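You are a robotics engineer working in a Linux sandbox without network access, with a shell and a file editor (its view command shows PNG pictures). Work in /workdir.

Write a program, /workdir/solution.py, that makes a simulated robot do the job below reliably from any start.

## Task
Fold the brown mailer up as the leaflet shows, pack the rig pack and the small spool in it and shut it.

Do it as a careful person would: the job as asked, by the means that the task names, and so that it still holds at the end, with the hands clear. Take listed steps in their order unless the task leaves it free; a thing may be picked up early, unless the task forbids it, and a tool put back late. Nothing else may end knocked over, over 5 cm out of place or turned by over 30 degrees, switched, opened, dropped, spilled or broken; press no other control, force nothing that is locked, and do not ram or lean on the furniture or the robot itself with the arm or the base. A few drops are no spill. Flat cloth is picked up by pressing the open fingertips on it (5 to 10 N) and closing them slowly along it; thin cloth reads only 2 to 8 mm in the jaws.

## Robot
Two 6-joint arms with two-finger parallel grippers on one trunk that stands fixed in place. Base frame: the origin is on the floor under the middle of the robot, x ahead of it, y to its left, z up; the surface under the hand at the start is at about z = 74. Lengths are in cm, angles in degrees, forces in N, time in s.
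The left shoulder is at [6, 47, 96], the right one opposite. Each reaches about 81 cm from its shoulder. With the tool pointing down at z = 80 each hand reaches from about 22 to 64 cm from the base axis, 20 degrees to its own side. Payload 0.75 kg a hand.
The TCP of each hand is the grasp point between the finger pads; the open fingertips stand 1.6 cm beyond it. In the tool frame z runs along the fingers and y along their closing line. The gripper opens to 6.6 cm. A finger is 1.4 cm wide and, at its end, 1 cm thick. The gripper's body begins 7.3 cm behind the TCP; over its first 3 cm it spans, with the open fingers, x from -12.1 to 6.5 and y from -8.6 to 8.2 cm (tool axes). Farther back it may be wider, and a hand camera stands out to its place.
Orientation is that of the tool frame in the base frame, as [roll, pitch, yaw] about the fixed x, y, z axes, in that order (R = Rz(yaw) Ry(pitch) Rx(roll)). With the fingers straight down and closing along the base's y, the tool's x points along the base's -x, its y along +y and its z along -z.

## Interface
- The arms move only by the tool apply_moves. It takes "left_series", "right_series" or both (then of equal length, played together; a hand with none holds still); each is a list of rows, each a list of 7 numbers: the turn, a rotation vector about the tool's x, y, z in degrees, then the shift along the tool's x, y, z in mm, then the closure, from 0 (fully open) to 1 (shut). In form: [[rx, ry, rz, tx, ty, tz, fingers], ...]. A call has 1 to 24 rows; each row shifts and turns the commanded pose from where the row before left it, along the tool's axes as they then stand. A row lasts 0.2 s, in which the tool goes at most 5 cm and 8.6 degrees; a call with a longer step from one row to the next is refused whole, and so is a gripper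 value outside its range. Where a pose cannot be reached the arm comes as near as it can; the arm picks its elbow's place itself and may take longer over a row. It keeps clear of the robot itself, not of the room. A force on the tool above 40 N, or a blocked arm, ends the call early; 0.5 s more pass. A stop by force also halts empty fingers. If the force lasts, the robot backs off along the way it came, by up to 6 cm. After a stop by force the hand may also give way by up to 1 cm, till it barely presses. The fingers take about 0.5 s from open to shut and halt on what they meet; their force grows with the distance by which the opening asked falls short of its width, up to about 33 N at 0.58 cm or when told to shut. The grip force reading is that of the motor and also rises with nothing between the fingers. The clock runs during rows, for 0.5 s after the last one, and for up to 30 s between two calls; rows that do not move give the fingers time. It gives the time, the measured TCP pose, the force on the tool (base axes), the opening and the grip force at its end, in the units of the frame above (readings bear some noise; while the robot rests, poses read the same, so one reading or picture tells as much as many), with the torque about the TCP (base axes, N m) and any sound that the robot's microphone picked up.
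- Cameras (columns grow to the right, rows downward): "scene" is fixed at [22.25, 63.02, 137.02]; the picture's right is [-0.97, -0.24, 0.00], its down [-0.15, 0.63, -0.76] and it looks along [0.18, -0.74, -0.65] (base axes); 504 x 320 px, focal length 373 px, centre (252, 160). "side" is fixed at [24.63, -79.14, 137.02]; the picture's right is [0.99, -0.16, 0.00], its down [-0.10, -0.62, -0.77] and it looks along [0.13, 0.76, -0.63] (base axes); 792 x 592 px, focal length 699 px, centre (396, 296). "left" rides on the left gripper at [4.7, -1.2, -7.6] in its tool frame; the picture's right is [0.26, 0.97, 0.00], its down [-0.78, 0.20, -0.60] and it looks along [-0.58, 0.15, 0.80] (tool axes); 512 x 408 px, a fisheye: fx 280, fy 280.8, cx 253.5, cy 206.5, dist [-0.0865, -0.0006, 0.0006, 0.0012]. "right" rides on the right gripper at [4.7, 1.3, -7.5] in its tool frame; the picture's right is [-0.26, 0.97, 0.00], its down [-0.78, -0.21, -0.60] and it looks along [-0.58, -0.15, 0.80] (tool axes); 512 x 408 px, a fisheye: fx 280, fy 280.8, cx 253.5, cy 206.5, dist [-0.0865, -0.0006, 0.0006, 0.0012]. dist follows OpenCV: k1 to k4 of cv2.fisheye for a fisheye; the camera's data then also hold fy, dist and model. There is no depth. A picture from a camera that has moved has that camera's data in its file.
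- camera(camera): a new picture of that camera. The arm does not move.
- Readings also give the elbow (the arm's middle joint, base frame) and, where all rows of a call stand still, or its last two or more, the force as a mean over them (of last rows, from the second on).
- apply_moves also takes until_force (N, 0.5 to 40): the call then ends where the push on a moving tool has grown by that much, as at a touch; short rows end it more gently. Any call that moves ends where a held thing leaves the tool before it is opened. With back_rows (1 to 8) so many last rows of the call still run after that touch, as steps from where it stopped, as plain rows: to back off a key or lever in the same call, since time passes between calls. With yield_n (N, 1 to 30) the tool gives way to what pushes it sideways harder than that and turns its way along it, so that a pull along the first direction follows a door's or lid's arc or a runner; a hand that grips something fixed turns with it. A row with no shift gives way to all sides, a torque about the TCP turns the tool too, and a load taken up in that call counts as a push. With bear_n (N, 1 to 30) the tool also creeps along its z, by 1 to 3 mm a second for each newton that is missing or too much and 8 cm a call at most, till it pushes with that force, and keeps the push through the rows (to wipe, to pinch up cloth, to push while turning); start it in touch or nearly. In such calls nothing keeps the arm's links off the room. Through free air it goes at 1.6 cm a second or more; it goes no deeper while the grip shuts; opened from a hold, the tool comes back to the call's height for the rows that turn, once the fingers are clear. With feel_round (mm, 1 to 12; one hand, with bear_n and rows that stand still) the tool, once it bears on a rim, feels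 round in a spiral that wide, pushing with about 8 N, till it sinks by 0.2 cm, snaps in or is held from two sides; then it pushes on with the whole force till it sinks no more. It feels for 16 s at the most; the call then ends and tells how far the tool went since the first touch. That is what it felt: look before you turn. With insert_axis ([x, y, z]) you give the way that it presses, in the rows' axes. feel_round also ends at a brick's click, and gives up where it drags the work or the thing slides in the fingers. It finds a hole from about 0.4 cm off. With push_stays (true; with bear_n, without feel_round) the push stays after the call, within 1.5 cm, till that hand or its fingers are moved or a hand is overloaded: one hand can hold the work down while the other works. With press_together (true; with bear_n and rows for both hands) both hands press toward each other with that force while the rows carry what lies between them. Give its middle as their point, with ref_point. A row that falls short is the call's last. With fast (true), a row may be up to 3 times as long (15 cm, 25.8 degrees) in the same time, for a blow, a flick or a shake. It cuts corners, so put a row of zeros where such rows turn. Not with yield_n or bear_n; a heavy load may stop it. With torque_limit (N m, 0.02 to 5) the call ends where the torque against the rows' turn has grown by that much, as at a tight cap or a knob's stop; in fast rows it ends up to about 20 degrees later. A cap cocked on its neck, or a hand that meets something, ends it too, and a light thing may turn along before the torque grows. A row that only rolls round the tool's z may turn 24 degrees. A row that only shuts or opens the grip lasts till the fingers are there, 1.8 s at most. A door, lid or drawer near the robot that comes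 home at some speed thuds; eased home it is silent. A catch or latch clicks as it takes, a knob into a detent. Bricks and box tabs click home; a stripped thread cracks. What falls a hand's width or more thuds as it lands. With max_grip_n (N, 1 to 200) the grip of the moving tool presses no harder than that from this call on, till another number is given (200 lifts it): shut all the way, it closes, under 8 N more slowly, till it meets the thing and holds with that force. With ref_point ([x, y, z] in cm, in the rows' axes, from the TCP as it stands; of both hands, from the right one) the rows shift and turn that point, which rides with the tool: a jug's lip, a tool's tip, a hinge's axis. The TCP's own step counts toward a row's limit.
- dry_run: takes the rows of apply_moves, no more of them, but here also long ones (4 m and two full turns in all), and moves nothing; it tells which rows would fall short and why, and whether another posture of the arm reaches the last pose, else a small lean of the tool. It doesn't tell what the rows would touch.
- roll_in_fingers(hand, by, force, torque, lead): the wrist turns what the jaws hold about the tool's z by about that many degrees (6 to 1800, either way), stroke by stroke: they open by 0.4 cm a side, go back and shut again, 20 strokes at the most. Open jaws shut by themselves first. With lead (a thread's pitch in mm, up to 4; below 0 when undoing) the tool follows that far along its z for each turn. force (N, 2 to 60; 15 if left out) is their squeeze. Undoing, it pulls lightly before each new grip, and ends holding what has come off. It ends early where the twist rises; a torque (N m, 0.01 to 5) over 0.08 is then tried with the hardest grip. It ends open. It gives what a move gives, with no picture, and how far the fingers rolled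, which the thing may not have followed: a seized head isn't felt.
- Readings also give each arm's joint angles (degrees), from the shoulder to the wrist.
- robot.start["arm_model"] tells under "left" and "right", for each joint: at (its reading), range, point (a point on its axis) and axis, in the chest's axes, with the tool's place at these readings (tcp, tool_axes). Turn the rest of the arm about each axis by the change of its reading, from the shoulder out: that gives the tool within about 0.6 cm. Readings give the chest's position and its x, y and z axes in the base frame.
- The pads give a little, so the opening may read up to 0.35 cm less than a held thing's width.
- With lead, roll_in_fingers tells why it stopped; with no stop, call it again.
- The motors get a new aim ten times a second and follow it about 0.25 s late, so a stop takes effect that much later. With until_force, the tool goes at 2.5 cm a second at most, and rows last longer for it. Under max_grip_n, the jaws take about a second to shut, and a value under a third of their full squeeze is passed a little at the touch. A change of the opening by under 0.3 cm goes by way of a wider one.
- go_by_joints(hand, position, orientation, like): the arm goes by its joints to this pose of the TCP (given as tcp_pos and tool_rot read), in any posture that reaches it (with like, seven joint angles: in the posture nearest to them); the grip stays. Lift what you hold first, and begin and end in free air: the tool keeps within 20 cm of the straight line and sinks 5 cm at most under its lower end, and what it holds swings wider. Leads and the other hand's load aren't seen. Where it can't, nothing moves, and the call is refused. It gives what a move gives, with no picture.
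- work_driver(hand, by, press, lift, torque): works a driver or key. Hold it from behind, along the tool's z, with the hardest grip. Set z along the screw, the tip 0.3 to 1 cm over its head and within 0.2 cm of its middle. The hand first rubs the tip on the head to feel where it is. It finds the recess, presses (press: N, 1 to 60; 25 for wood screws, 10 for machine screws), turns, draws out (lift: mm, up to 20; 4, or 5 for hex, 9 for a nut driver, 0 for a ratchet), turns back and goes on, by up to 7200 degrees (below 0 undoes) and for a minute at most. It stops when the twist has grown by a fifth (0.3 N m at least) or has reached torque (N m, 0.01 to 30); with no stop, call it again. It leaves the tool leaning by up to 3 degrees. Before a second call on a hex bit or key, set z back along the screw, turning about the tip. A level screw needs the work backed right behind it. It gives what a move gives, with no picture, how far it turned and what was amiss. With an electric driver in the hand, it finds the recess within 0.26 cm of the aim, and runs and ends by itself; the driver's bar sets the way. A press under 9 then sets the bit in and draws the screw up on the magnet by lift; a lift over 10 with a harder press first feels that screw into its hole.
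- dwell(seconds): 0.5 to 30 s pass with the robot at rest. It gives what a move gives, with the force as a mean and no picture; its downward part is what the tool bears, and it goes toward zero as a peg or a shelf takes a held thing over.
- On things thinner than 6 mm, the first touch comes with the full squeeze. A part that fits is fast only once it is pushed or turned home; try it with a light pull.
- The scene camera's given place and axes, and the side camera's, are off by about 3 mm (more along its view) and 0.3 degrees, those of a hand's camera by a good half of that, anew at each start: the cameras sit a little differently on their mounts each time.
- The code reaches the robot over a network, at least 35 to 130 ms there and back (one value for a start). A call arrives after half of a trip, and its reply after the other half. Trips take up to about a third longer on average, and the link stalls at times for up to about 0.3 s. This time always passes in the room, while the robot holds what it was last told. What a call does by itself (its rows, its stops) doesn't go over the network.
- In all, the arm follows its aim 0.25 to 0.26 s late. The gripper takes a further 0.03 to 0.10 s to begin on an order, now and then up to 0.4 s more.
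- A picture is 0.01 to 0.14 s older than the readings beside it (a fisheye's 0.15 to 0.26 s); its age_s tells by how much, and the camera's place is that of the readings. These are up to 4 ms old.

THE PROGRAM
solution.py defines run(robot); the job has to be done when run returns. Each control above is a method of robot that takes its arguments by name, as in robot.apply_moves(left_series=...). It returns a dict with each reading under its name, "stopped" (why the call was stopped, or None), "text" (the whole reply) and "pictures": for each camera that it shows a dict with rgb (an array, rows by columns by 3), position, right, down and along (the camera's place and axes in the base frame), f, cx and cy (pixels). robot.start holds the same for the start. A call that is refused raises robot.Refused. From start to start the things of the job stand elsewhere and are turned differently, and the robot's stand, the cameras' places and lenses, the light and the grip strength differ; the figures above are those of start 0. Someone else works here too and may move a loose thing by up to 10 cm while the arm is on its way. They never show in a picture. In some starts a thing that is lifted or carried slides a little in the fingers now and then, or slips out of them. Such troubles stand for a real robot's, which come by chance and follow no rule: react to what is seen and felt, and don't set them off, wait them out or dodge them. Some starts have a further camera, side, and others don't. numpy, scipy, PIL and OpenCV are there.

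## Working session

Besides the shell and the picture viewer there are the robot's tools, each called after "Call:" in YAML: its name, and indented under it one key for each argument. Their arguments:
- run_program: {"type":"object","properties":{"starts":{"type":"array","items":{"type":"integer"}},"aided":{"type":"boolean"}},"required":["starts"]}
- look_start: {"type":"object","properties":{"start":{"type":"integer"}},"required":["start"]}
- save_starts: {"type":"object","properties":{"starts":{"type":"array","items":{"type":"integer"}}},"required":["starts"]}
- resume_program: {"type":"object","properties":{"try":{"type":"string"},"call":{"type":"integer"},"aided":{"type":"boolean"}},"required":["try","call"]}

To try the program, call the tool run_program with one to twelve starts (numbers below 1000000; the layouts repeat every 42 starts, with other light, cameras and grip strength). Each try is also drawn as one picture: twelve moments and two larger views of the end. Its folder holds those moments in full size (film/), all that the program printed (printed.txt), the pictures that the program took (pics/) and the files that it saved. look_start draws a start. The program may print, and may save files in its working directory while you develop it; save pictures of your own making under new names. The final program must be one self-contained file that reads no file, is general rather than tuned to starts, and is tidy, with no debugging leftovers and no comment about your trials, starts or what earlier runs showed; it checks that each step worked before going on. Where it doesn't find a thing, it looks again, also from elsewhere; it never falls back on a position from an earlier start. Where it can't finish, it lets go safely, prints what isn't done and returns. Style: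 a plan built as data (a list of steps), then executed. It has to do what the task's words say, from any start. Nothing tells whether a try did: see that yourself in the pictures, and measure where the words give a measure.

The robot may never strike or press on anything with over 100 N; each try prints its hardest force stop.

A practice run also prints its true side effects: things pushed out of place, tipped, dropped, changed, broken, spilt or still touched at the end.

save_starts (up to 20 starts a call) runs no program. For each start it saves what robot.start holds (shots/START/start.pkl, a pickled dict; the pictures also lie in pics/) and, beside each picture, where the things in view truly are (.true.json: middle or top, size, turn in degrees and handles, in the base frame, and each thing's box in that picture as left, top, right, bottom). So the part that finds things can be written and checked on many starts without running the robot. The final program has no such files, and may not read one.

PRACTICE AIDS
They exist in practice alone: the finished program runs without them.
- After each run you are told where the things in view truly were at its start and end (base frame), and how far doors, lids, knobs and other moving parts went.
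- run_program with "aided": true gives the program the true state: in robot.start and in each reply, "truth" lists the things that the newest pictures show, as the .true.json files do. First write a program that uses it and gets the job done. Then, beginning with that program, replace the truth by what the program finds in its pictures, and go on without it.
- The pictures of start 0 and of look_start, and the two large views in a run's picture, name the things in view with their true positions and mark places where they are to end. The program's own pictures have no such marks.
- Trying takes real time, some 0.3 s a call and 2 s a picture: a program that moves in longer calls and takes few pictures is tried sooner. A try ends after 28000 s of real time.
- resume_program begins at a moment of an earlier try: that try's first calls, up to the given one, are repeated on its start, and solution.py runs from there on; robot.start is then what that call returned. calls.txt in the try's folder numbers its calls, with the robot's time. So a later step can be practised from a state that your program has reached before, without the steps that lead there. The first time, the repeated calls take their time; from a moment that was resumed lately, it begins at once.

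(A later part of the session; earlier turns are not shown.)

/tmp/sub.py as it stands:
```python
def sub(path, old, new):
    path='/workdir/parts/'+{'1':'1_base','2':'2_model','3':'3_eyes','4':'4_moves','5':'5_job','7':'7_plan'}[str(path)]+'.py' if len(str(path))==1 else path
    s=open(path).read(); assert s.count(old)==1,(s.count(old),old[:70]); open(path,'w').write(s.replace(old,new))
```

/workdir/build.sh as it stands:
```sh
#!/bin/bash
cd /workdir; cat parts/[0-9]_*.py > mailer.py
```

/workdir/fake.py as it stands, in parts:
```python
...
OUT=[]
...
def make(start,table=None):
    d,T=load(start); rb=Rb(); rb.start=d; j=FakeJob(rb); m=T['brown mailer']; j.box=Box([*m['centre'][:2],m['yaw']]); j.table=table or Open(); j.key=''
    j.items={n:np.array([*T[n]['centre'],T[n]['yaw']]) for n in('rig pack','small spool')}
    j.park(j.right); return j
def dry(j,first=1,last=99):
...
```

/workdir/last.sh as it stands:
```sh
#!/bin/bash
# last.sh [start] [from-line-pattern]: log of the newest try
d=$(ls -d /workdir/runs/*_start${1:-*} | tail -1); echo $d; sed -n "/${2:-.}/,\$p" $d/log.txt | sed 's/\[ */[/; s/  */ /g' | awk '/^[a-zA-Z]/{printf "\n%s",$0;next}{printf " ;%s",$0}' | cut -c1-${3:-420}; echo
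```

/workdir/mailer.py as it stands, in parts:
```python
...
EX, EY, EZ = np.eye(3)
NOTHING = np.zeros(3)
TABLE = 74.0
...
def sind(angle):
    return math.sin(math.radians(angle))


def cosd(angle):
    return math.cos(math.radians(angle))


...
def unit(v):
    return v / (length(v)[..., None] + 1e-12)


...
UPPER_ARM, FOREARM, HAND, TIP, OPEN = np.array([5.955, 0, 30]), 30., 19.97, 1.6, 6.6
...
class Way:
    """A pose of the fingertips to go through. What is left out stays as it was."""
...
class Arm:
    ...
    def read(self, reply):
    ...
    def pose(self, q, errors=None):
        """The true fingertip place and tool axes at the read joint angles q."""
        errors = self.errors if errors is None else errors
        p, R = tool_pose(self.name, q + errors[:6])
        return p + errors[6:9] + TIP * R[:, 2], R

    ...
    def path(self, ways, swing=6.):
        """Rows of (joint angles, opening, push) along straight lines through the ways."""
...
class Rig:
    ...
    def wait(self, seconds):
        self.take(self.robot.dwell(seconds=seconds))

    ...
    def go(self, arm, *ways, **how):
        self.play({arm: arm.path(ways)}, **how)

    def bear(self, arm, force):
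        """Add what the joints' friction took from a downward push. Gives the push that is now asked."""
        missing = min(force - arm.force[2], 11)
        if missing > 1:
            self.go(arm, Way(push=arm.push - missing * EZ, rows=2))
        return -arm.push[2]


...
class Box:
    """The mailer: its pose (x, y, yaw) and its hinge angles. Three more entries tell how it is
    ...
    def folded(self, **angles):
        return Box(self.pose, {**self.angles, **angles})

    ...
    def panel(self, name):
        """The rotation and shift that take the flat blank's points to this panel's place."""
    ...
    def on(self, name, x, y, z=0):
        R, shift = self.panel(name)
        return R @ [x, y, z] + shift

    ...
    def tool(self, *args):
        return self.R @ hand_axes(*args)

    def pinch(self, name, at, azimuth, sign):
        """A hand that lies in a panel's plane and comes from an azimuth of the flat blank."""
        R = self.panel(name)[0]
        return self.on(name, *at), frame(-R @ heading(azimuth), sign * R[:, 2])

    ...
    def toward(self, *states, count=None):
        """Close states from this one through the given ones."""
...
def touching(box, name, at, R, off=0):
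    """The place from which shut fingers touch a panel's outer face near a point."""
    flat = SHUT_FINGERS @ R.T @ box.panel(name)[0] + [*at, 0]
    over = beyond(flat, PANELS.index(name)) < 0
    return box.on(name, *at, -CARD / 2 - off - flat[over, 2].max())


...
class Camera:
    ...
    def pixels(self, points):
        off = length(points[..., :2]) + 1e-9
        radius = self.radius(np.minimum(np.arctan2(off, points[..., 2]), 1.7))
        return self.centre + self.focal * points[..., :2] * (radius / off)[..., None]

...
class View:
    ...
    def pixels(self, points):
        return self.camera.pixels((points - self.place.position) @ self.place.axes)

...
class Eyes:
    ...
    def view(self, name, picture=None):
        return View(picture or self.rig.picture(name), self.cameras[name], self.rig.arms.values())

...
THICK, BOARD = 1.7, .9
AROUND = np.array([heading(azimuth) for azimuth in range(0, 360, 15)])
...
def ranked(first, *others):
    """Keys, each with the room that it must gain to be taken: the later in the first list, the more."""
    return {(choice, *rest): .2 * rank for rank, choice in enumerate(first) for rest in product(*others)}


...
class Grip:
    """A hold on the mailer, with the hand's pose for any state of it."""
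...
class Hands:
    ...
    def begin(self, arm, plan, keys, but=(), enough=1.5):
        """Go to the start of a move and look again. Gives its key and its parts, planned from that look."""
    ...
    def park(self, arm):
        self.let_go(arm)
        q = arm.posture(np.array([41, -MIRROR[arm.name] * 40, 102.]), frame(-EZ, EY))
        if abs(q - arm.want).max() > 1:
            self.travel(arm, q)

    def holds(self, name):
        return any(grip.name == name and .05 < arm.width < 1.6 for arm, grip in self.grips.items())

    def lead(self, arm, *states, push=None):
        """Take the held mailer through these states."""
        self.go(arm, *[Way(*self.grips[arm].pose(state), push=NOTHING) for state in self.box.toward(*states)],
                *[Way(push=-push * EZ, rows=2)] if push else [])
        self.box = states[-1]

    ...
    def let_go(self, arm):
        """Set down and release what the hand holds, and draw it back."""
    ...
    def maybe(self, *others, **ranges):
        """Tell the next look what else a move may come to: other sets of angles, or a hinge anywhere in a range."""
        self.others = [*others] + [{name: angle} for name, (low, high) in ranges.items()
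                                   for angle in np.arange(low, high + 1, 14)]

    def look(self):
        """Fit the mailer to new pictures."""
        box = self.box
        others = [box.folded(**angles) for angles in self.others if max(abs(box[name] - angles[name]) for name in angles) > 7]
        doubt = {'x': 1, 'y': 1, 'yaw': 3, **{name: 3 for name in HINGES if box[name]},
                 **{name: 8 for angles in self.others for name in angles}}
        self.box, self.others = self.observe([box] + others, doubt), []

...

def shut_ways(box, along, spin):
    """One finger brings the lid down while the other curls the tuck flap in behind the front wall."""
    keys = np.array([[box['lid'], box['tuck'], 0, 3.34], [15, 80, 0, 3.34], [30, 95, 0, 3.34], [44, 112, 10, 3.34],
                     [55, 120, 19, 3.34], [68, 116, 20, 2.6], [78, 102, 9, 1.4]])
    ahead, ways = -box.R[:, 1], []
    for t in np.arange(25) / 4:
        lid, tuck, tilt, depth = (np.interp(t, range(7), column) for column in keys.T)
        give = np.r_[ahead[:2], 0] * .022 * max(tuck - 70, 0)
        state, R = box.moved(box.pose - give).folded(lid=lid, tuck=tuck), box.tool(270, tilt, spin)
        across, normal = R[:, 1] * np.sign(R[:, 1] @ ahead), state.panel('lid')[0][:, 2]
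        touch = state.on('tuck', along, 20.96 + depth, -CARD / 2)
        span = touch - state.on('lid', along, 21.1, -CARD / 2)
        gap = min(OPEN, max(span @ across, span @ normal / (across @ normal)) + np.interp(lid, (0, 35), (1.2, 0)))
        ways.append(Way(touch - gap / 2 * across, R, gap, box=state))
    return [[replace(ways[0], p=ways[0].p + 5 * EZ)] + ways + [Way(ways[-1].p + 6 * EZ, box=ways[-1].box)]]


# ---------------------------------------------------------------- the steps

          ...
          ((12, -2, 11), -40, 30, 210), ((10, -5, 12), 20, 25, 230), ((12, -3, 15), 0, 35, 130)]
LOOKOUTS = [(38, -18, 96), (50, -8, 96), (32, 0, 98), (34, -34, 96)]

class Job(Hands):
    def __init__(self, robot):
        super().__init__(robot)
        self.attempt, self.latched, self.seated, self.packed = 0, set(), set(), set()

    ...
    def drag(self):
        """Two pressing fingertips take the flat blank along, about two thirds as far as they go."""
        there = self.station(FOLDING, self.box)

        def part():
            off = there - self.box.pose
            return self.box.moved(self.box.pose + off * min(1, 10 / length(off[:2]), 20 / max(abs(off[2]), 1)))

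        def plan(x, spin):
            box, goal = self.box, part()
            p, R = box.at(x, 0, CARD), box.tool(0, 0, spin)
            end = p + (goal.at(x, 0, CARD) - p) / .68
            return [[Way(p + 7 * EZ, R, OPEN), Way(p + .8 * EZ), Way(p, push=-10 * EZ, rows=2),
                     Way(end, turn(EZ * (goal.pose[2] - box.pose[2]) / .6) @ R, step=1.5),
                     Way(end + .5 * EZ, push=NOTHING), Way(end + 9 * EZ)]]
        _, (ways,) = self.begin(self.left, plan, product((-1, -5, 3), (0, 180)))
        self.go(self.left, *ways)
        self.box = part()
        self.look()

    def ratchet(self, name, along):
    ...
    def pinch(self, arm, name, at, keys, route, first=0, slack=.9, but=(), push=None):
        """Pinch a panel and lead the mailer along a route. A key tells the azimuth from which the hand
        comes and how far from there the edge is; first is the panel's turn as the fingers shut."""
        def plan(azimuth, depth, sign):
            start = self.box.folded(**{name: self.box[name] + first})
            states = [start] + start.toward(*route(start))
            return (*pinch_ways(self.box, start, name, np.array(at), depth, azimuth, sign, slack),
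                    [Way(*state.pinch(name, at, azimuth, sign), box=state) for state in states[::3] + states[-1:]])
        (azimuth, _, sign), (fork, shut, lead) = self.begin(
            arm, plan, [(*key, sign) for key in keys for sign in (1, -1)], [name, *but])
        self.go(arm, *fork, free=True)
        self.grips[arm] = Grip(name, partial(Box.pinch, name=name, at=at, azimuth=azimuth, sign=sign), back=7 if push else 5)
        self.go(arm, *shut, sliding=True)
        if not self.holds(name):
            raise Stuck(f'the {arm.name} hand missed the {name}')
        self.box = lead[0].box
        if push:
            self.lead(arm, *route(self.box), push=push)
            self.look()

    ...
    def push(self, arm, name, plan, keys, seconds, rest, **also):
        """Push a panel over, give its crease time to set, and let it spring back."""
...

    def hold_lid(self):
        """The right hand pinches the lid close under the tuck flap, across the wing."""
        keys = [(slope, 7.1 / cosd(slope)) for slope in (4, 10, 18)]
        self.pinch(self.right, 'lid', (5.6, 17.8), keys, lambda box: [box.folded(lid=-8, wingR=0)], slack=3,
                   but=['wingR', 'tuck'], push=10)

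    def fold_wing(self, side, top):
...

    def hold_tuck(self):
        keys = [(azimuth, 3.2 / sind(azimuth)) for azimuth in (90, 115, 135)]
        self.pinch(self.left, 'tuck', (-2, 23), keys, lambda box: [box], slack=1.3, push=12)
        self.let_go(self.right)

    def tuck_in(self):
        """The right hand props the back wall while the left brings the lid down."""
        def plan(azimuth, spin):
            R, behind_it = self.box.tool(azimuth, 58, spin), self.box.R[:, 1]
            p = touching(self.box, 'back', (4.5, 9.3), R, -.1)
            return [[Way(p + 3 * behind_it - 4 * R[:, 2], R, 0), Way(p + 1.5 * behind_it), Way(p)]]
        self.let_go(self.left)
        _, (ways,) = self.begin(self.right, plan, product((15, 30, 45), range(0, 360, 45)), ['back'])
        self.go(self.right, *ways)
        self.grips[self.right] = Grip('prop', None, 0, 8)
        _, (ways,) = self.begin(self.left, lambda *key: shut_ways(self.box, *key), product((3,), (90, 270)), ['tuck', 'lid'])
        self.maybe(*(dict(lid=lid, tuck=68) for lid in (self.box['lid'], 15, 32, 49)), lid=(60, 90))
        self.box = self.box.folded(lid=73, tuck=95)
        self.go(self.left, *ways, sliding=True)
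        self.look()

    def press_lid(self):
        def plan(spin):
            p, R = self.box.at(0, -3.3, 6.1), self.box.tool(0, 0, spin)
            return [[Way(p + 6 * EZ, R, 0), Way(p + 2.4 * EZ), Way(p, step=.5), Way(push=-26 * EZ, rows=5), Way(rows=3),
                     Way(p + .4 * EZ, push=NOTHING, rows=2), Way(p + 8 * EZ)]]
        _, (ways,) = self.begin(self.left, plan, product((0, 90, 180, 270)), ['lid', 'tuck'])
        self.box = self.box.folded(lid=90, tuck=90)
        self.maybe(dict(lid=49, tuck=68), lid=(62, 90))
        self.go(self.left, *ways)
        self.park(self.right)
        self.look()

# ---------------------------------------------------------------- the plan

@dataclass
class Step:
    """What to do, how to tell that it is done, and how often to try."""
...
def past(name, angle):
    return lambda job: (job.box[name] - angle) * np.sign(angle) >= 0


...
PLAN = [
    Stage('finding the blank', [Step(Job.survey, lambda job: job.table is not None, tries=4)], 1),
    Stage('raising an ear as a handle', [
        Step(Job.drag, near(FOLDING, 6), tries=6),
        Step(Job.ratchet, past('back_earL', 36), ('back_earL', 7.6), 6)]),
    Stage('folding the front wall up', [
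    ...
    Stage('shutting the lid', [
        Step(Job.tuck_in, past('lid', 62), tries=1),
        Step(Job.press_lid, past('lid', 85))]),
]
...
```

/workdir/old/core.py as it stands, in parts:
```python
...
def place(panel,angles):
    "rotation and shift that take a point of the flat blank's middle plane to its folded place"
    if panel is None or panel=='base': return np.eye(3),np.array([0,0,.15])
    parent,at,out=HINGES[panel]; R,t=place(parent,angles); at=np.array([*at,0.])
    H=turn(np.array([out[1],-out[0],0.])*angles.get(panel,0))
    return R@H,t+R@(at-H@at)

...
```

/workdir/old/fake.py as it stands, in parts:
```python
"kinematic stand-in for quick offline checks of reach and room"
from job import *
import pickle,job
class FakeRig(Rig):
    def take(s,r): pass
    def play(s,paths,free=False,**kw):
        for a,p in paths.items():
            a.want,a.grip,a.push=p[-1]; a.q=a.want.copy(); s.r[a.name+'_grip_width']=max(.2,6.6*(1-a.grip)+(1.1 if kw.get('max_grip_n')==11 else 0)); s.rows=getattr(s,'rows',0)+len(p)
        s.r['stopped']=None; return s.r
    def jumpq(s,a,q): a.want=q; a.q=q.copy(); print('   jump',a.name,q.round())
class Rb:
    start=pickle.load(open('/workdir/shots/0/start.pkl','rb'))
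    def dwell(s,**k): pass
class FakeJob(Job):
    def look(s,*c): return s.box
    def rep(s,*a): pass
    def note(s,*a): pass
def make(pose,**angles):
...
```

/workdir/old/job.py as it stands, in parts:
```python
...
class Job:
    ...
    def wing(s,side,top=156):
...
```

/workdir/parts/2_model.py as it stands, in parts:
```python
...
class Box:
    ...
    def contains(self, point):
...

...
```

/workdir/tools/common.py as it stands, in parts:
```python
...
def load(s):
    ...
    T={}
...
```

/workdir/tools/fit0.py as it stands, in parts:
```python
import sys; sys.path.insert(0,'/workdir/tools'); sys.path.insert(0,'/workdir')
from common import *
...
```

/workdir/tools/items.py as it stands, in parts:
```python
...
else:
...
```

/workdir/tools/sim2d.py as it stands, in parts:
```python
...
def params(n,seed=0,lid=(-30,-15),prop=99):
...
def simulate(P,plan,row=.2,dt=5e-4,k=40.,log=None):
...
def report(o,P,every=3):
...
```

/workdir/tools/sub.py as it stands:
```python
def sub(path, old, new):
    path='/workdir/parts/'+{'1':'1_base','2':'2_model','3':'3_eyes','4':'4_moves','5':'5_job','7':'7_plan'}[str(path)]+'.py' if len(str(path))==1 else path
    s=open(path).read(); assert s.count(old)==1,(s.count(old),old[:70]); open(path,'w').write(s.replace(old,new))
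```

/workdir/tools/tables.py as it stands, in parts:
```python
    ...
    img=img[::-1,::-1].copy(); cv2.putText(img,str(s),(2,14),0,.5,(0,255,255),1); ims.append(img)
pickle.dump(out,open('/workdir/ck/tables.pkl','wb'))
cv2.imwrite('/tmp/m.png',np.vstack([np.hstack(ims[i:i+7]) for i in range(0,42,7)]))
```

```bash
cd /workdir && cat > /tmp/e.py <<'E'
from sub import sub
import re
s=open('parts/5_job.py').read()
a=s.index('def shut_ways'); b=s.index('# ---------------------------------------------------------------- the steps')
s=s[:a]+'''def shut_ways(box, back, spin, lean):
    """The fingers squeeze the corner between lid and tuck flap and take the flap down behind the front wall.
    Then the front finger lets it go and the rear one presses the lid home. The hand leans back no more than back."""
    def at(lid, tuck, slack, sink, tilt=None, push=0):
        state = box.folded(lid=lid, tuck=tuck)
        rear, front, normal = state.on('lid', 0, 16.2, -.1), state.on('tuck', 0, 24.75, -.1), state.panel('lid')[0][:, 2]
        squeezing = tilt is None
        tilt = max(np.degrees(np.arcsin(unit(rear - front)[2])), -back) if squeezing else tilt
        across = box.R[:, 1] * cosd(tilt) + EZ * sind(tilt)
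        gap = min(OPEN, (rear - front) @ normal / (across @ normal) + slack) if squeezing else OPEN
        p = front + max(gap, gap - slack) / 2 * across if squeezing else rear - gap / 2 * across
        return Way(p + (.67 * abs(sind(lean)) - sink) * EZ, box.tool(270, tilt, spin, lean), gap, -push * EZ, box=state)
    lids = np.interp((0, .4, .75, 1), (0, 1), (box['lid'], 23))
    keys = np.c_[[*lids, 37, 51, 65], (box['tuck'], 82, 99, 122, 122, 122, 122), (1.8, .9, 0, -.1, -.2, -.3, -.4),
                 (0, .2, .5, .8, .65, .5, .4)]
    ways = [at(*(np.interp(t, range(7), column) for column in keys.T)) for t in np.arange(25) / 4]
    home = [at(lid, 100, 0, .4, tilt, push) for lid, tilt, push in
            ((67, 14, 0), (69, 4, 0), (72, -6, 0), (78, -6, 3), (84, -6, 8), (90, -6, 18))]
    return ([replace(ways[0], p=ways[0].p - 5 * ways[0].R[:, 2])], ways + home,
            [replace(home[-1], p=home[-1].p + rise * EZ, push=NOTHING, rows=2) for rise in (1, 8)])


'''+s[b:]
a=s.index('    def hold_tuck(self)'); b=s.index('    def press_lid(self)')
s=s[:a]+'''    def hold_tuck(self):
        """The left hand takes the upright lid over by its tuck flap and presses it down."""
        if self.holds('lid'):
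            self.lead(self.right, self.box.folded(lid=2), push=6)
        self.pinch(self.left, 'tuck', (-2, 22.6), TUCK_GRIPS, lambda box: [box.folded(lid=2)], slack=1.3, push=12)
        self.let_go(self.right)
        self.rig.bear(self.left, 13)

    def reopen(self):
        """The right hand props the back wall while the left bends the lid back by its tuck flap."""
        def plan(azimuth, spin):
            R, behind_it = self.box.tool(azimuth, 58, spin), self.box.R[:, 1]
            p = touching(self.box, 'back', (4.5, 9), R, .2)
            return [[Way(p + 3 * behind_it - 4 * R[:, 2], R, 0), Way(p + 1.5 * behind_it), Way(p, box=self.box.folded(lid=-32))]]
        self.park(self.left)
        _, (ways,) = self.begin(self.right, plan, product((15, 30, 45), range(0, 360, 45)), ['back'])
        self.go(self.right, *ways)
        self.grips[self.right] = Grip('prop', None, 0, 8)
        self.pinch(self.left, 'tuck', (-4.5, 23.2), [(180, 2.8), (160, 3)], lambda box: [box.folded(lid=-32)], slack=1.3, push=4)
        self.wait(2)
        self.lead(self.left, self.box.folded(lid=5))
        self.maybe(lid=(-9, 48))
        self.let_go(self.left)
        self.look()

    def tuck_in(self):
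        self.park(self.right)
        _, (above, down, leave) = self.begin(self.left, lambda *key: shut_ways(self.box, *key),
                                             ranked((26, 18, 10), (90, 270), (0, 12, -12)), ['tuck', 'lid'])
        self.maybe(*(dict(lid=lid, tuck=68) for lid in (self.box['lid'], 15, 32, 49)), dict(lid=73, tuck=100))
        self.box = self.box.folded(lid=88, tuck=90)
        self.go(self.left, *above, *down, sliding=True)
        self.wait(4)
        self.go(self.left, *leave, sliding=True)
        self.look()

'''+s[b:]
open('parts/5_job.py','w').write(s)
sub(5,'''        """The right hand pinches the lid close under the tuck flap, across the wing."""
        keys = [(slope, 7.1 / cosd(slope)) for slope in (4, 10, 18)]
        self.pinch(self.right, 'lid', (5.6, 17.8), keys, lambda box: [box.folded(lid=-8, wingR=0)], slack=3,
                   but=['wingR', 'tuck'], push=10)
''','''        """The right hand pinches the lid across the wing, and bends it so that it will stand upright by itself."""
        keys = [(slope, 7.1 / cosd(slope)) for slope in (4, 10, 18)]
        route = lambda box: [box.folded(lid=lid, wingR=0) for lid in [40] * (box['lid'] < -20) + [-8]]
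        self.pinch(self.right, 'lid', (5.6, 17.8), keys, route, slack=3, but=['wingR', 'tuck'])
        *over, upright = route(self.box)
        self.maybe(lid=(-48, 8))
        if over:
            self.lead(self.right, *over, bearing=5)
            self.wait(3)
        self.lead(self.right, upright, push=10, bearing=5)
        self.look()
''')
sub(4,'''    def lead(self, arm, *states, push=None):
        """Take the held mailer through these states."""
        self.go(arm, *[Way(*self.grips[arm].pose(state), push=NOTHING) for state in self.box.toward(*states)],
''','''    def lead(self, arm, *states, push=None, bearing=0):
        """Take the held mailer through these states, bearing down on the way and with a push at the end."""
        self.go(arm, *[Way(*self.grips[arm].pose(state), push=-bearing * EZ) for state in self.box.toward(*states)],
''')
sub(5,"LOOKOUTS = [","TUCK_GRIPS = [(azimuth, 3.6 / sind(azimuth)) for azimuth in (90, 115, 135)]\nLOOKOUTS = [")
sub(5,"back=7 if push else 5)","back=5 if 'ear' in name else 7)")
sub(7,"""        Step(Job.tuck_in, past('lid', 62), tries=1),
""","""        Step(Job.reopen, lambda job: not 22 < job.box['lid'] < 62),
        Step(Job.tuck_in, past('lid', 62), tries=1),
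""")
sub(7,"Step(Job.press_lid, past('lid', 85))]),","Step(Job.press_lid, lambda job: job.pressed and job.box['lid'] > 85)], 4),")
sub(5,"        self.go(self.left, *ways)\n        self.park(self.right)\n        self.look()\n","        self.go(self.left, *ways[:-2])\n        self.wait(4)\n        self.go(self.left, *ways[-2:])\n        self.pressed = True\n        self.look()\n")
sub(5,"self.attempt, self.latched, self.seated, self.packed = 0, set(), set(), set()","self.attempt, self.pressed = 0, False\n        self.latched, self.seated, self.fetched, self.packed = set(), set(), set(), set()")
E
PYTHONPATH=tools python /tmp/e.py && ./build.sh && cat > /tmp/p4.py <<'E'
import sys; sys.path[:0]=['/workdir/tools','/workdir']
import sim2d; from sim2d import params,simulate,report
from mailer import *
np.set_printoptions(precision=1,suppress=True,linewidth=200)
back=float(sys.argv[2]); dz=float(sys.argv[3])
def plan(a,t):
    b=Box((0,0,0),dict(back=90,front=90,lid=a,tuck=t)); A,B,_=shut_ways(b,back,90,0); ws=[A[0],replace(A[0],p=(A[0].p+B[0].p)/2)]+B+B[-1:]*2
    return [[w.p[1],w.p[2]-TABLE+dz+.15*w.R[2,2]*0,np.degrees(np.arcsin(w.R[1,2])),w.gap+.3,-w.push[2]*.5] for w in ws]
P=params(300,5,eval(sys.argv[1])); o=simulate(P,plan,dt=5e-4); print(sys.argv[1:],end=' '); report(o,P,int(sys.argv[4])); print('   tmax',np.percentile(o[:,:,2].max(1),[5,50,95]))
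E
export OMP_NUM_THREADS=1; (python /tmp/p4.py "(-10,10)" 26 0.1 4; python /tmp/p4.py "(-10,10)" 10 0.1 0;python /tmp/p4.py "(10,22)" 26 0.1 0) > /tmp/o1 & (python /tmp/p4.py "(-10,10)" 26 -.3 0; python /tmp/p4.py "(-10,10)" 26 .5 0; python /tmp/p4.py "(-25,-10)" 26 .1 0) > /tmp/o2; wait; cat /tmp/o1 /tmp/o2
```

```text
['(-10,10)', '26', '0.1', '4'] ok 0.94 {'dz': 0.25, 'dtilt': 0.22}
1 y 0.0 0.0 0.0 | a -9 -0 9 | t 57 62 68 | F 0.0 0.0 | tip 4.0 6.1 z18.4
5 y 0.0 0.0 0.0 | a 0 7 14 | t 69 75 83 | F 0.3 -1.7 | tip 2.9 4.2 z16.6
9 y 0.0 0.0 0.0 | a 11 17 21 | t 85 91 97 | F 1.0 -3.8 | tip 2.0 2.7 z13.9
13 y 0.0 0.0 0.4 | a 18 24 29 | t 102 110 117 | F 1.0 -7.5 | tip 2.0 2.8 z11.6
17 y 0.0 0.0 0.5 | a 29 35 41 | t 111 118 124 | F 0.9 -6.8 | tip 1.7 2.4 z9.6
21 y 0.0 0.0 0.5 | a 43 48 54 | t 112 119 125 | F 1.0 -5.6 | tip 1.2 1.9 z7.5
25 y 0.0 0.0 0.5 | a 57 61 67 | t 113 120 126 | F 1.2 -4.9 | tip 1.2 1.9 z5.5
29 y -0.8 0.0 0.5 | a 64 69 74 | t 97 100 103 | F 0.4 -5.6 | tip 0.2 0.3 z4.4
33 y -0.8 0.0 0.5 | a 92 93 94 | t 79 83 87 | F 1.3 -11.0 | tip 0.0 0.3 z0.2
   tmax [114.1 120.5 126.4]
['(-10,10)', '10', '0.1', '0'] ok 0.81 {'kt': -0.31, 'dz': 0.38}
   tmax [ 99.  114.6 123.3]
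['(10,22)', '26', '0.1', '0'] ok 0.87 {'kt': -0.29, 'dz': 0.25, 'ea': 0.24}
   tmax [109.2 119.3 126.1]
['(-10,10)', '26', '-.3', '0'] ok 0.75 {'dz': 0.44, 'wall': -0.3}
   tmax [115.4 122.5 128.6]
['(-10,10)', '26', '.5', '0'] ok 0.89 {'dy': -0.32, 'dz': -0.36}
   tmax [111.4 117.9 124.3]
['(-25,-10)', '26', '.1', '0'] ok 0.94 {}
   tmax [113.3 120.5 126.8]
```

```bash
cd /workdir && sed -i 's/o=simulate(P,plan,dt=5e-4);/o=simulate(P,plan,dt=5e-4)[:,:31]; o[:,-1,1]+=12;/' /tmp/p4.py && export OMP_NUM_THREADS=1; (python /tmp/p4.py "(-10,10)" 26 0.1 0; python /tmp/p4.py "(-10,10)" 18 0.1 0;python /tmp/p4.py "(10,22)" 26 0.1 0) > /tmp/o1 & (python /tmp/p4.py "(-10,10)" 26 -.3 0; python /tmp/p4.py "(-10,10)" 26 .5 0; python /tmp/p4.py "(-10,10)" 10 -.1 0) > /tmp/o2; wait; cat /tmp/o1 /tmp/o2
```

```text
['(-10,10)', '26', '0.1', '0'] ok 0.99 {}
   tmax [114.1 120.5 126.4]
['(-10,10)', '18', '0.1', '0'] ok 0.99 {}
   tmax [105.9 116.7 124.8]
['(10,22)', '26', '0.1', '0'] ok 0.97 {'t0': 0.25}
   tmax [109.2 119.3 126.1]
['(-10,10)', '26', '-.3', '0'] ok 0.89 {'dz': 0.49}
   tmax [115.4 122.5 128.6]
['(-10,10)', '26', '.5', '0'] ok 0.89 {'dy': -0.34, 'dz': -0.38}
   tmax [111.4 117.9 124.3]
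['(-10,10)', '10', '-.1', '0'] ok 0.89 {'mut': 0.2, 'kt': -0.24}
   tmax [ 95.8 114.6 124.4]
```

```bash
cd /workdir && cat > /tmp/e.py <<'E'
from sub import sub
sub(3,'''            light = lambda radius: ndimage.map_coordinates(
                view.light, view.pixels(found[:3] + THICK / 2 * EZ + radius * AROUND).T[::-1], order=1)
            fitting &= np.median(light(1.8)) - light(2.5) > .35
''','''            ring = lambda image, radius: ndimage.map_coordinates(
                image, view.pixels(found[:3] + THICK / 2 * EZ + radius * AROUND).T[::-1], order=1)
            fitting &= (np.median(ring(view.light, 1.8)) - ring(view.light, 2.5) > .35) & (ring(view.brown, 2.5) > -.13)
''')
sub(5,'''        return next((place for place in places if place is not None), None)
''','''        return next((place for place in places if place is not None and
                     (item.name in self.fetched or not self.box.contains(place[:3]))), None)
''')
sub(5,'''        self.go(arm, *[replace(way, gap=0) for way in plan(*key)[1]])
''','''        self.fetched.add(item.name)
        self.go(arm, *[replace(way, gap=0) for way in plan(*key)[1]])
''')
E
PYTHONPATH=tools python /tmp/e.py && ./build.sh && export OMP_NUM_THREADS=1; cat > /tmp/f.py <<'E'
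import sys; sys.path.insert(0,'/workdir')
from fake import *
tables=pickle.load(open('/workdir/ck/tables.pkl','rb'))
if len(sys.argv)>2: mailer.CLOSING=eval(sys.argv[2])
j=make(int(sys.argv[1]),tables[int(sys.argv[1])]); print(dry(j),j.box.pose)
j.box=j.box.folded(lid=46,tuck=64); j.key='reopen'
try: j.reopen(); j.tuck_in()
except Stuck as e: print(e)
k=[o[0] for o in OUT].index('hold_lid')
print('; '.join('%s %.1f %s %s'%(o[0],o[1],o[2][:3],','.join('%.0f'%v for v in np.hstack(o[3])) if o[3] else '') for o in OUT[k:]))
E
(python /tmp/f.py 5;  python tools/items.py shots | tr -cd '+-' | fold -w1 | sort | uniq -c) > /tmp/s1 & python /tmp/f.py 21 "(36,12,-90)" > /tmp/s2; wait; cat /tmp/s1 /tmp/s2;  cat /tmp/items.txt | tr -cd '+-' | fold -w1 | sort | uniq -c
```

```text
None [ 31.    9.5 -92. ]
the left arm has no room for the mailer
hold_lid 1.5 joi 4,7,1; fold_wing L 1.2 joi -20,65,180; fold_tuck 1.2 joi 180,55,180; hold_tuck 1.5 joi 115,4,1; fold_wing R 1.2 joi 0,80,270; tuck_in 1.5 joi 26,90,12; press_lid 1.5 joi 90; reopen 0.8 mai 15,315; reopen -0.8 mai 180,3,1
    205 +
    153 -
close_right: the right arm does not reach at [ 36.  12. -90.] [ 36.  12. -90.]
the right arm has no room for the mailer
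    203 +
    152 -Traceback (most recent call last):
  File "/tmp/f.py", line 9, in <module>
    k=[o[0] for o in OUT].index('hold_lid')
ValueError: 'hold_lid' is not in list
```

```bash
cd /workdir && cat > /tmp/e.py <<'E'
from sub import sub
sub(5,"self.pinch(self.left, 'tuck', (-4.5, 23.2), [(180, 2.8), (160, 3)], lambda box: [box.folded(lid=-32)], slack=1.3, push=4)",
"keys = [(170, 2.5), (155, 2.4), (140, 2.2), (125, 2.1)]\n        self.pinch(self.left, 'tuck', (-4.6, 24.2), keys, lambda box: [box.folded(lid=-32)], slack=1.1, push=4)")
E
PYTHONPATH=tools python /tmp/e.py && ./build.sh && export OMP_NUM_THREADS=1; python /tmp/f.py 5 | tail -c 200; cat > solution.py <<'E'
import sys; sys.path.insert(0,'/workdir')
from harness import *
def run(robot):
    for st in PLAN: st.rounds=min(st.rounds,2)
    go(robot,trace=['hold_lid','hold_tuck','reopen','tuck_in','press_lid'])
E
```

```text
ck 1.2 joi 180,55,180; hold_tuck 1.5 joi 115,4,1; fold_wing R 1.2 joi 0,80,270; tuck_in 1.5 joi 26,90,12; press_lid 1.5 joi 90; reopen 0.8 mai 15,315; reopen -0.4 sta 170,2,1; reopen 1.5 joi 26,90,12
```

Call:
run_program:
  starts: [5,21,7,3]
  aided: true

```text
start 5: the program ran to its end; ended at 299 s after 197 calls; force stops 0; side effects: none; picture: runs/082_start5/film.png
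truly, at the start (base frame, cm): brown mailer middle [36.6, 16.7, 74.1], turned -69.0 degrees; rig pack middle [44.3, -14.1, 75.7], turned -111.0 degrees; brown mailer inside top [36.9, 16.8, 74.3], turned -69.0 degrees; small spool middle [35.6, -10.8, 75.7], turned -111.0 degrees; order board middle [40.1, -12.5, 74.4], turned -111.0 degrees; brown mailer right inner wall middle [43.2, -0.2, 74.1], turned to -0.0 degrees (shut 90.0, open 0.0); brown mailer right front ear middle [33.1, 3.8, 74.1], turned to -0.0 degrees (shut 90.0, open 0.0); brown mailer right wall top middle [42.0, 2.7, 74.1], turned to -0.0 degrees (shut 90.0, open 0.0); brown mailer left back ear middle [40.0, 29.6, 74.1], turned to 0.0 degrees (shut 90.0, open 0.0); brown mailer left outer wall middle [32.3, 27.6, 74.1], turned to -0.0 degrees (shut 90.0, open 0.0); brown mailer right outer wall middle [40.9, 5.8, 74.1], turned to -0.0 degrees (shut 90.0, open 0.0); brown mailer left wall top middle [31.1, 30.6, 74.1], turned to -0.0 degrees (shut 90.0, open 0.0); brown mailer back wall middle [44.1, 19.6, 74.1], turned to -0.0 degrees (shut 90.0, open 0.0); brown mailer left lid wing middle [47.8, 31.7, 74.1], turned to 0.0 degrees (shut 90.0, open 0.0); brown mailer left inner wall middle [29.9, 33.6, 74.1], turned to -0.0 degrees (shut 90.0, open 0.0); brown mailer left front ear middle [25.3, 23.8, 74.1], turned to -0.0 degrees (shut 90.0, open 0.0)
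truly, at the end (base frame, cm): brown mailer middle [38.5, 19.6, 74.2], turned -83.0 degrees; rig pack middle [44.3, -14.1, 75.7], turned -111.0 degrees; brown mailer inside top [38.9, 19.6, 74.3], turned -83.0 degrees; small spool middle [35.6, -10.8, 75.7], turned -111.0 degrees; red rig braid middle [45.8, -41.9, 75.0]; blue rig braid middle [37.0, -42.8, 75.0]; red beaded hook middle [45.9, -31.2, 75.6], turned -76.0 degrees; blue beaded hook middle [36.2, -32.6, 75.6], turned -96.0 degrees; rig parts board middle [37.0, -42.5, 74.7], turned -90.0 degrees; brown mailer left back ear middle [45.1, 30.6, 75.7], turned to 42.9 degrees (shut 90.0, open 0.0); red lead weight middle [46.0, -50.7, 75.7], turned -95.0 degrees; brown mailer left inner wall middle [36.2, 37.6, 74.2], turned to -0.1 degrees (shut 90.0, open 0.0); brown mailer left wall top middle [36.6, 34.4, 74.2], turned to -0.1 degrees (shut 90.0, open 0.0); yellow rig braid middle [29.0, -41.3, 75.0]; blue lead weight middle [37.0, -52.2, 75.7], turned -80.0 degrees; brown mailer left outer wall middle [37.0, 31.2, 74.2], turned to 0.1 degrees (shut 90.0, open 0.0)
truly, parts that move: brown mailer right inner wall turns from 90 (shut) to 0 (open) degrees: -0 at the start, -0 to 0.1 on the way, 0 at the end; brown mailer right front ear turns from 90 (shut) to 0 (open) degrees: -0 at the start, -0 to 0.9 on the way, 0.8 at the end; brown mailer right wall top turns from 90 (shut) to 0 (open) degrees: -0 at the start, -0 to 0.6 on the way, 0.6 at the end; brown mailer left back ear turns from 90 (shut) to 0 (open) degrees: 0 at the start, 0 to 84.6 on the way, 42.9 at the end; brown mailer left outer wall turns from 90 (shut) to 0 (open) degrees: -0 at the start, -0 to 0.6 on the way, 0.1 at the end;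 brown mailer right outer wall turns from 90 (shut) to 0 (open) degrees: -0 at the start, -0.1 to 3.2 on the way, -0 at the end; brown mailer left wall top turns from 90 (shut) to 0 (open) degrees: -0 at the start, -0.1 to -0 on the way, -0.1 at the end; brown mailer back wall turns from 90 (shut) to 0 (open) degrees: -0 at the start, -0.2 to 0.1 on the way, 0 at the end
FAILED folding the front wall up

start 21: the program ran to its end; ended at 873 s after 567 calls; force stops 0; side effects: none; picture: runs/082_start21/film.png
truly, at the start (base frame, cm): brown mailer middle [33.6, 16.2, 74.1], turned -98.0 degrees; rig pack middle [47.9, -11.9, 75.7], turned 120.0 degrees; brown mailer inside top [34.0, 16.1, 74.3], turned -98.0 degrees; small spool middle [55.9, -7.2, 75.7], turned 120.0 degrees; blue lead weight middle [42.0, -57.2, 75.7], turned -80.0 degrees; yellow lead weight middle [34.6, -54.7, 75.7], turned -104.0 degrees; brown mailer front wall middle [25.7, 17.3, 74.1], turned to 0.0 degrees (shut 90.0, open 0.0); rig keeper middle [41.0, -83.0, 75.3], turned -90.0 degrees; brown mailer left front ear middle [27.3, 27.9, 74.1], turned to -0.0 degrees (shut 90.0, open 0.0); brown mailer back wall middle [41.6, 15.0, 74.1], turned to -0.0 degrees (shut 90.0, open 0.0); brown mailer right front ear middle [24.3, 6.7, 74.1], turned to -0.0 degrees (shut 90.0, open 0.0); brown mailer left outer wall middle [35.3, 27.8, 74.1], turned to -0.0 degrees (shut 90.0, open 0.0); brown mailer right outer wall middle [32.0, 4.5, 74.1], turned to -0.0 degrees (shut 90.0, open 0.0); red lead weight middle [51.0, -55.7, 75.7], turned -95.0 degrees; brown mailer left wall top middle [35.7, 31.0, 74.1], turned to -0.0 degrees (shut 90.0, open 0.0); brown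 mailer left back ear middle [43.0, 25.7, 74.1], turned to 0.0 degrees (shut 90.0, open 0.0)
truly, at the end (base frame, cm): brown mailer middle [29.3, 10.3, 74.1], turned -91.0 degrees; rig pack middle [31.6, 14.2, 75.1], turned 179.0 degrees; brown mailer inside top [29.7, 10.3, 74.3], turned -91.0 degrees; small spool middle [31.2, 6.1, 75.1], turned 160.0 degrees; blue beaded hook middle [41.2, -37.6, 75.6], turned -96.0 degrees; yellow beaded hook middle [32.7, -35.8, 75.6], turned -82.0 degrees; blue rig braid middle [42.0, -47.8, 75.0]; red beaded hook middle [50.9, -36.2, 75.6], turned -76.0 degrees; yellow rig braid middle [34.0, -46.3, 75.0]; rig parts board middle [42.0, -47.5, 74.7], turned -90.0 degrees; red rig braid middle [50.8, -46.9, 75.0]; yellow lead weight middle [34.6, -54.7, 75.7], turned -104.0 degrees; brown mailer left lid wing middle [29.1, 18.1, 81.2], turned to 88.0 degrees (shut 90.0, open 0.0); brown mailer left wall top middle [29.4, 18.8, 79.9], turned to 91.0 degrees (shut 90.0, open 0.0); blue lead weight middle [42.0, -57.2, 75.7], turned -80.0 degrees; red lead weight middle [51.0, -55.7, 75.7], turned -95.0 degrees
truly, parts that move: brown mailer front wall turns from 90 (shut) to 0 (open) degrees: 0 at the start, 0 to 153.2 on the way, 84 at the end; brown mailer left front ear turns from 90 (shut) to 0 (open) degrees: -0 at the start, -44.4 to 155.2 on the way, 89.4 at the end; brown mailer back wall turns from 90 (shut) to 0 (open) degrees: -0 at the start, -0.1 to 134.1 on the way, 91.3 at the end; brown mailer right front ear turns from 90 (shut) to 0 (open) degrees: -0 at the start, -44.4 to 134 on the way, 89.4 at the end; brown mailer left outer wall turns from 90 (shut) to 0 (open) degrees: -0 at the start, -1 to 90.5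 on the way, 89.5 at the end; brown mailer right outer wall turns from 90 (shut) to 0 (open) degrees: -0 at the start, -0.1 to 90.4 on the way, 89.6 at the end; brown mailer left wall top turns from 90 (shut) to 0 (open) degrees: -0 at the start, -0.6 to 98.8 on the way, 91 at the end; brown mailer left back ear turns from 90 (shut) to 0 (open) degrees: 0 at the start, -14.3 to 153 on the way, 89.5 at the end
FAILED shutting the lid

start 7: the program ran to its end; ended at 619 s after 423 calls; force stops 0; side effects: none; picture: runs/082_start7/film.png
truly, at the start (base frame, cm): brown mailer middle [33.1, 13.1, 74.1], turned -73.0 degrees; rig pack middle [37.9, -22.4, 75.7], turned -104.0 degrees; brown mailer inside top [33.5, 13.3, 74.3], turned -73.0 degrees; small spool middle [28.8, -20.2, 75.7], turned -104.0 degrees; order board middle [33.5, -21.3, 74.4], turned -104.0 degrees; red beaded hook middle [45.9, -36.2, 75.6], turned -76.0 degrees; blue beaded hook middle [36.2, -37.6, 75.6], turned -96.0 degrees; brown mailer front wall middle [25.5, 10.7, 74.1], turned to 0.0 degrees (shut 90.0, open 0.0); brown mailer back wall middle [40.8, 15.6, 74.1], turned to -0.0 degrees (shut 90.0, open 0.0); brown mailer left outer wall middle [29.6, 24.4, 74.1], turned to -0.0 degrees (shut 90.0, open 0.0); brown mailer left front ear middle [22.4, 21.0, 74.1], turned to -0.0 degrees (shut 90.0, open 0.0); brown mailer left back ear middle [37.5, 25.8, 74.1], turned to 0.0 degrees (shut 90.0, open 0.0); yellow beaded hook middle [27.7, -35.8, 75.6], turned -82.0 degrees; brown mailer left wall top middle [28.6, 27.4, 74.1], turned to -0.0 degrees (shut 90.0, open 0.0); brown mailer right outer wall middle [36.7, 1.9, 74.1], turned to -0.0 degrees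 (shut 90.0, open 0.0); brown mailer right front ear middle [28.8, 0.5, 74.1], turned to -0.0 degrees (shut 90.0, open 0.0)
truly, at the end (base frame, cm): brown mailer middle [31.2, 10.5, 74.1], turned -91.0 degrees; rig pack middle [31.3, 14.0, 75.1], turned -1.0 degrees; brown mailer inside top [31.6, 10.5, 74.3], turned -91.0 degrees; small spool middle [31.0, 6.9, 75.1], turned 94.0 degrees; red beaded hook middle [45.9, -36.2, 75.6], turned -76.0 degrees; blue beaded hook middle [36.2, -37.6, 75.6], turned -96.0 degrees; brown mailer left lid wing middle [35.9, 18.4, 85.2], turned to 83.1 degrees (shut 90.0, open 0.0); red rig braid middle [45.8, -46.9, 75.0]; blue rig braid middle [37.0, -47.8, 75.0]; rig parts board middle [37.0, -47.5, 74.7], turned -90.0 degrees; yellow beaded hook middle [27.7, -35.8, 75.6], turned -82.0 degrees; yellow rig braid middle [29.0, -46.3, 75.0]; brown mailer tuck flap middle [39.2, 10.4, 92.2], turned to -1.2 degrees (shut 90.0, open 0.0); red lead weight middle [46.0, -55.7, 75.7], turned -95.0 degrees; blue lead weight middle [37.0, -57.2, 75.7], turned -80.0 degrees; brown mailer left wall top middle [31.3, 19.0, 79.9], turned to 90.7 degrees (shut 90.0, open 0.0)
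truly, parts that move: brown mailer front wall turns from 90 (shut) to 0 (open) degrees: 0 at the start, 0 to 148.9 on the way, 83.9 at the end; brown mailer back wall turns from 90 (shut) to 0 (open) degrees: -0 at the start, -0.4 to 127.9 on the way, 83.8 at the end; brown mailer left outer wall turns from 90 (shut) to 0 (open) degrees: -0 at the start, -0 to 90.4 on the way, 89.4 at the end; brown mailer left front ear turns from 90 (shut) to 0 (open) degrees: -0 at the start, -28.2 to 152.8 on the way, 89.4 at the end; brown mailer left back ear turns from 90 (shut) to 0 (open) degrees: 0 at the start, -11.5 to 158.1 on the way, 89.4 at the end; brown mailer left wall top turns from 90 (shut) to 0 (open) degrees: -0 at the start, -0.1 to 98.6 on the way, 90.7 at the end; brown mailer right outer wall turns from 90 (shut) to 0 (open) degrees: -0 at the start, -0.1 to 90.4 on the way, 89.4 at the end; brown mailer right front ear turns from 90 (shut) to 0 (open) degrees: -0 at the start, -28.2 to 147.9 on the way, 89.4 at the end
FAILED folding the left wing and the tuck flap

start 3: the program ran to its end; ended at 714 s after 471 calls; force stops 2, the hardest at 43 N; side effects: none; picture: runs/082_start3/film.png
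truly, at the start (base frame, cm): brown mailer middle [42.2, 9.3, 74.1], turned -62.0 degrees; rig pack middle [48.8, -25.0, 75.7], turned 10.0 degrees; brown mailer inside top [42.5, 9.5, 74.3], turned -62.0 degrees; small spool middle [50.5, -34.1, 75.7], turned 10.0 degrees; brown mailer left front ear middle [30.1, 15.0, 74.1], turned to -0.0 degrees (shut 90.0, open 0.0); brown mailer front wall middle [35.1, 5.5, 74.1], turned to 0.0 degrees (shut 90.0, open 0.0); brown mailer left outer wall middle [36.6, 19.6, 74.1], turned to -0.0 degrees (shut 90.0, open 0.0); brown mailer left wall top middle [35.1, 22.5, 74.1], turned to -0.0 degrees (shut 90.0, open 0.0); order board middle [49.6, -29.4, 74.4], turned 10.0 degrees; brown mailer left inner wall middle [33.6, 25.3, 74.1], turned to -0.0 degrees (shut 90.0, open 0.0); brown mailer left back ear middle [44.1, 22.5, 74.1], turned to 0.0 degrees (shut 90.0, open 0.0); brown mailer back wall middle [49.3, 13.1, 74.1], turned to -0.0 degrees (shut 90.0, open 0.0); brown mailer right front ear middle [40.3, -3.9, 74.1], turned to -0.0 degrees (shut 90.0, open 0.0); brown mailer right outer wall middle [47.8, -1.1, 74.1], turned to -0.0 degrees (shut 90.0, open 0.0); brown mailer right inner wall middle [50.8, -6.7, 74.1], turned to -0.0 degrees (shut 90.0, open 0.0); brown mailer right wall top middle [49.3, -3.9, 74.1], turned to -0.0 degrees (shut 90.0, open 0.0)
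truly, at the end (base frame, cm): brown mailer middle [30.5, 9.1, 74.1], turned -93.0 degrees; rig pack middle [30.5, 11.9, 75.1], turned -5.0 degrees; brown mailer inside top [30.9, 9.0, 74.3], turned -93.0 degrees; small spool middle [30.1, 5.2, 75.1], turned 46.0 degrees; blue beaded hook middle [41.2, -47.6, 75.6], turned -96.0 degrees; yellow beaded hook middle [32.7, -45.8, 75.6], turned -82.0 degrees; brown mailer left lid wing middle [35.8, 16.7, 85.3], turned to 83.0 degrees (shut 90.0, open 0.0); red beaded hook middle [50.9, -46.2, 75.6], turned -76.0 degrees; order board middle [49.6, -29.4, 74.4], turned 10.0 degrees; yellow rig braid middle [34.0, -56.3, 75.0]; blue rig braid middle [42.0, -57.8, 75.0]; rig parts board middle [42.0, -57.5, 74.7], turned -90.0 degrees; brown mailer tuck flap middle [40.9, 8.5, 90.6], turned to -53.6 degrees (shut 90.0, open 0.0); brown mailer left wall top middle [31.0, 17.6, 80.0], turned to 89.2 degrees (shut 90.0, open 0.0); red rig braid middle [50.8, -56.9, 75.0]; brown mailer left back ear middle [34.2, 17.4, 77.1], turned to 89.4 degrees (shut 90.0, open 0.0)
truly, parts that move: brown mailer left front ear turns from 90 (shut) to 0 (open) degrees: -0 at the start, -32.1 to 142.5 on the way, 89.4 at the end; brown mailer front wall turns from 90 (shut) to 0 (open) degrees: 0 at the start, 0 to 149.8 on the way, 83.6 at the end; brown mailer left outer wall turns from 90 (shut) to 0 (open) degrees: -0 at the start, -0 to 90.5 on the way, 89.4 at the end; brown mailer left wall top turns from 90 (shut) to 0 (open) degrees: -0 at the start, -0 to 98.4 on the way, 89.2 at the end; brown mailer left inner wall turns from 90 (shut) to 0 (open) degrees: -0 at the start, -0 to 109.6 on the way, 90.1 at the end; brown mailer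 left back ear turns from 90 (shut) to 0 (open) degrees: 0 at the start, -14.2 to 145.5 on the way, 89.4 at the end; brown mailer back wall turns from 90 (shut) to 0 (open) degrees: -0 at the start, -0 to 133.6 on the way, 83.6 at the end; brown mailer right front ear turns from 90 (shut) to 0 (open) degrees: -0 at the start, -32.1 to 157.1 on the way, 89.4 at the end
FAILED folding the left wing and the tuck flap
```

```bash
cd /workdir; ./last.sh 5 "^carry" 300; ./last.sh 21 "^hold_lid" 800; for s in 7 3; do ./last.sh $s "^hold_lid" 450; done
```

```text
/workdir/runs/082_start5

carry c54 ; 180,2.2,-1 0.4 table ; @63 36.0,18.5,-82 beL=44 
ratchet front c65 ; 0,0  ; @74 front=6 
ratchet front c76 ; 0,0  ; @86 front=17 
ratchet front c88 ; 0,0  ; @98 37.2,18.2,-81 front=25 
ratchet front c100 ; 0,0  ; @110 38.4,18.1,-81 
crease_front c112 ; 11.5,35,180  ; 150,15  ; @128 <feL-5>
crease_front c133 ; 11.5,35,180  ; 150,15  ; @149 <feL-5>
crease_front c154 ; 11.5,35,180  ; @156 38.6,18.6,-82  ; 150,15 
crease_front c175 ; 11.5,35,180  ; 150,15 
FAILED folding the front wall up
end call 196 t=296 real=580/536

/workdir/runs/082_start21

hold_lid c390 ; 18,7.47,-1  ; @393 31.9,10.1,-91 tL=91  ; @401 lid=-7 iL=88 wR=0 
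fold_wing L c403 ; -20,65,180  ; @412 32.3,9.8,-92 lid=-4 wL=81 TILT4 
fold_wing L c415 ; -20,65,180  ; @424 wL=84 TILT4 
fold_wing L c427 ; -20,65,180 
fold_wing L c439 ; -20,65,180 
fold_tuck c451 ; 180,55,180  ; @460 30.5,9.8,-90 lid=8 tuck=51 TILT15 <[1. 0.5 -0.6]back-5 lid-8>
hold_tuck c463 ; 135,5.09,1  ; @466 lid=2  ; ~l w0.25/23 F-2,-1,10 tuck=51 lid=3 wL=86 tR=83 beR=89 iR=96 oR=90 back=84 tL=91 feR=89 iL=88 ; ~l w0.25/23 F0,0,11 wR=7 oL=89
fold_wing R c478 ; 0,65,90  ; @480 wR=7 TILT1 <wR-7> ; @487 31.2,9.9,-89 lid=28 tuck=41 wR=94 TILT17 <[1.2 -0.1 -1.4]wR+8 lid-10>
reopen c490 ; 15,45 0.6 mailer ; @494 lid=5 <LOST> ; 170,2.5,1  ; @506 27.2,9.9,-91 lid=-12 tuck=49 TILT28 <LOST> ; @513 lid=6 
tuck_in c516 ; 26,90,12  ; ~l w6.52/0 F0,0,15 tuck=22 front=84 lid=86 wR=93 wL=89 back=91 ; @529 29.9,10.0,-91 back=91 lid=52 tuck=34 wL=88 <tuck+53>
reopen c531 ; 30,315  ; 170,2.5,1 0.1 stand ; STUCK a row fell short
reopen c546 ; 30,315  ; 170,2.5,1 0.1 stand ; STUCK a row fell short ; @560 <tR+5>
FAILED shutting the lid
end call 563 t=860 real=2046/1902

/workdir/runs/082_start7

hold_lid c360 ; 18,7.47,-1  ; @362 tR=91 iR=88  ; @370 31.3,10.0,-91 lid=-7 wR=0 TILT1 
fold_wing L c372 ; -20,65,180  ; @374 TILT1 <tR-7> ; @381 wL=81 TILT3 <tR-6>
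fold_wing L c384 ; -20,65,180  ; @386 TILT3 <tR-7> ; @393 lid=-5 TILT3 <tR-7>
fold_wing L c396 ; -20,65,180  ; @398 TILT3 <tR-7> ; @405 TILT4 <tR-6>
fold_wing L c408 ; -20,65,180  ; @410 TILT4 <tR-7> ; @417 wL=83 TILT4 <tR-6>
FAILED folding the left wing and the tuck flap
end call 420 t=606 real=1462/1362

/workdir/runs/082_start3

hold_lid c408 ; 18,7.47,-1  ; @410 30.8,9.8,-93  ; @418 lid=-9 wR=0 
fold_wing L c420 ; -20,65,180  ; @429 wL=82 TILT2 
fold_wing L c432 ; -20,65,180  ; @441 lid=-6 TILT3 
fold_wing L c444 ; -20,65,180 
fold_wing L c456 ; -20,65,180  ; @465 TILT5 <tuck-5>
FAILED folding the left wing and the tuck flap
end call 468 t=701 real=1689/1563
```

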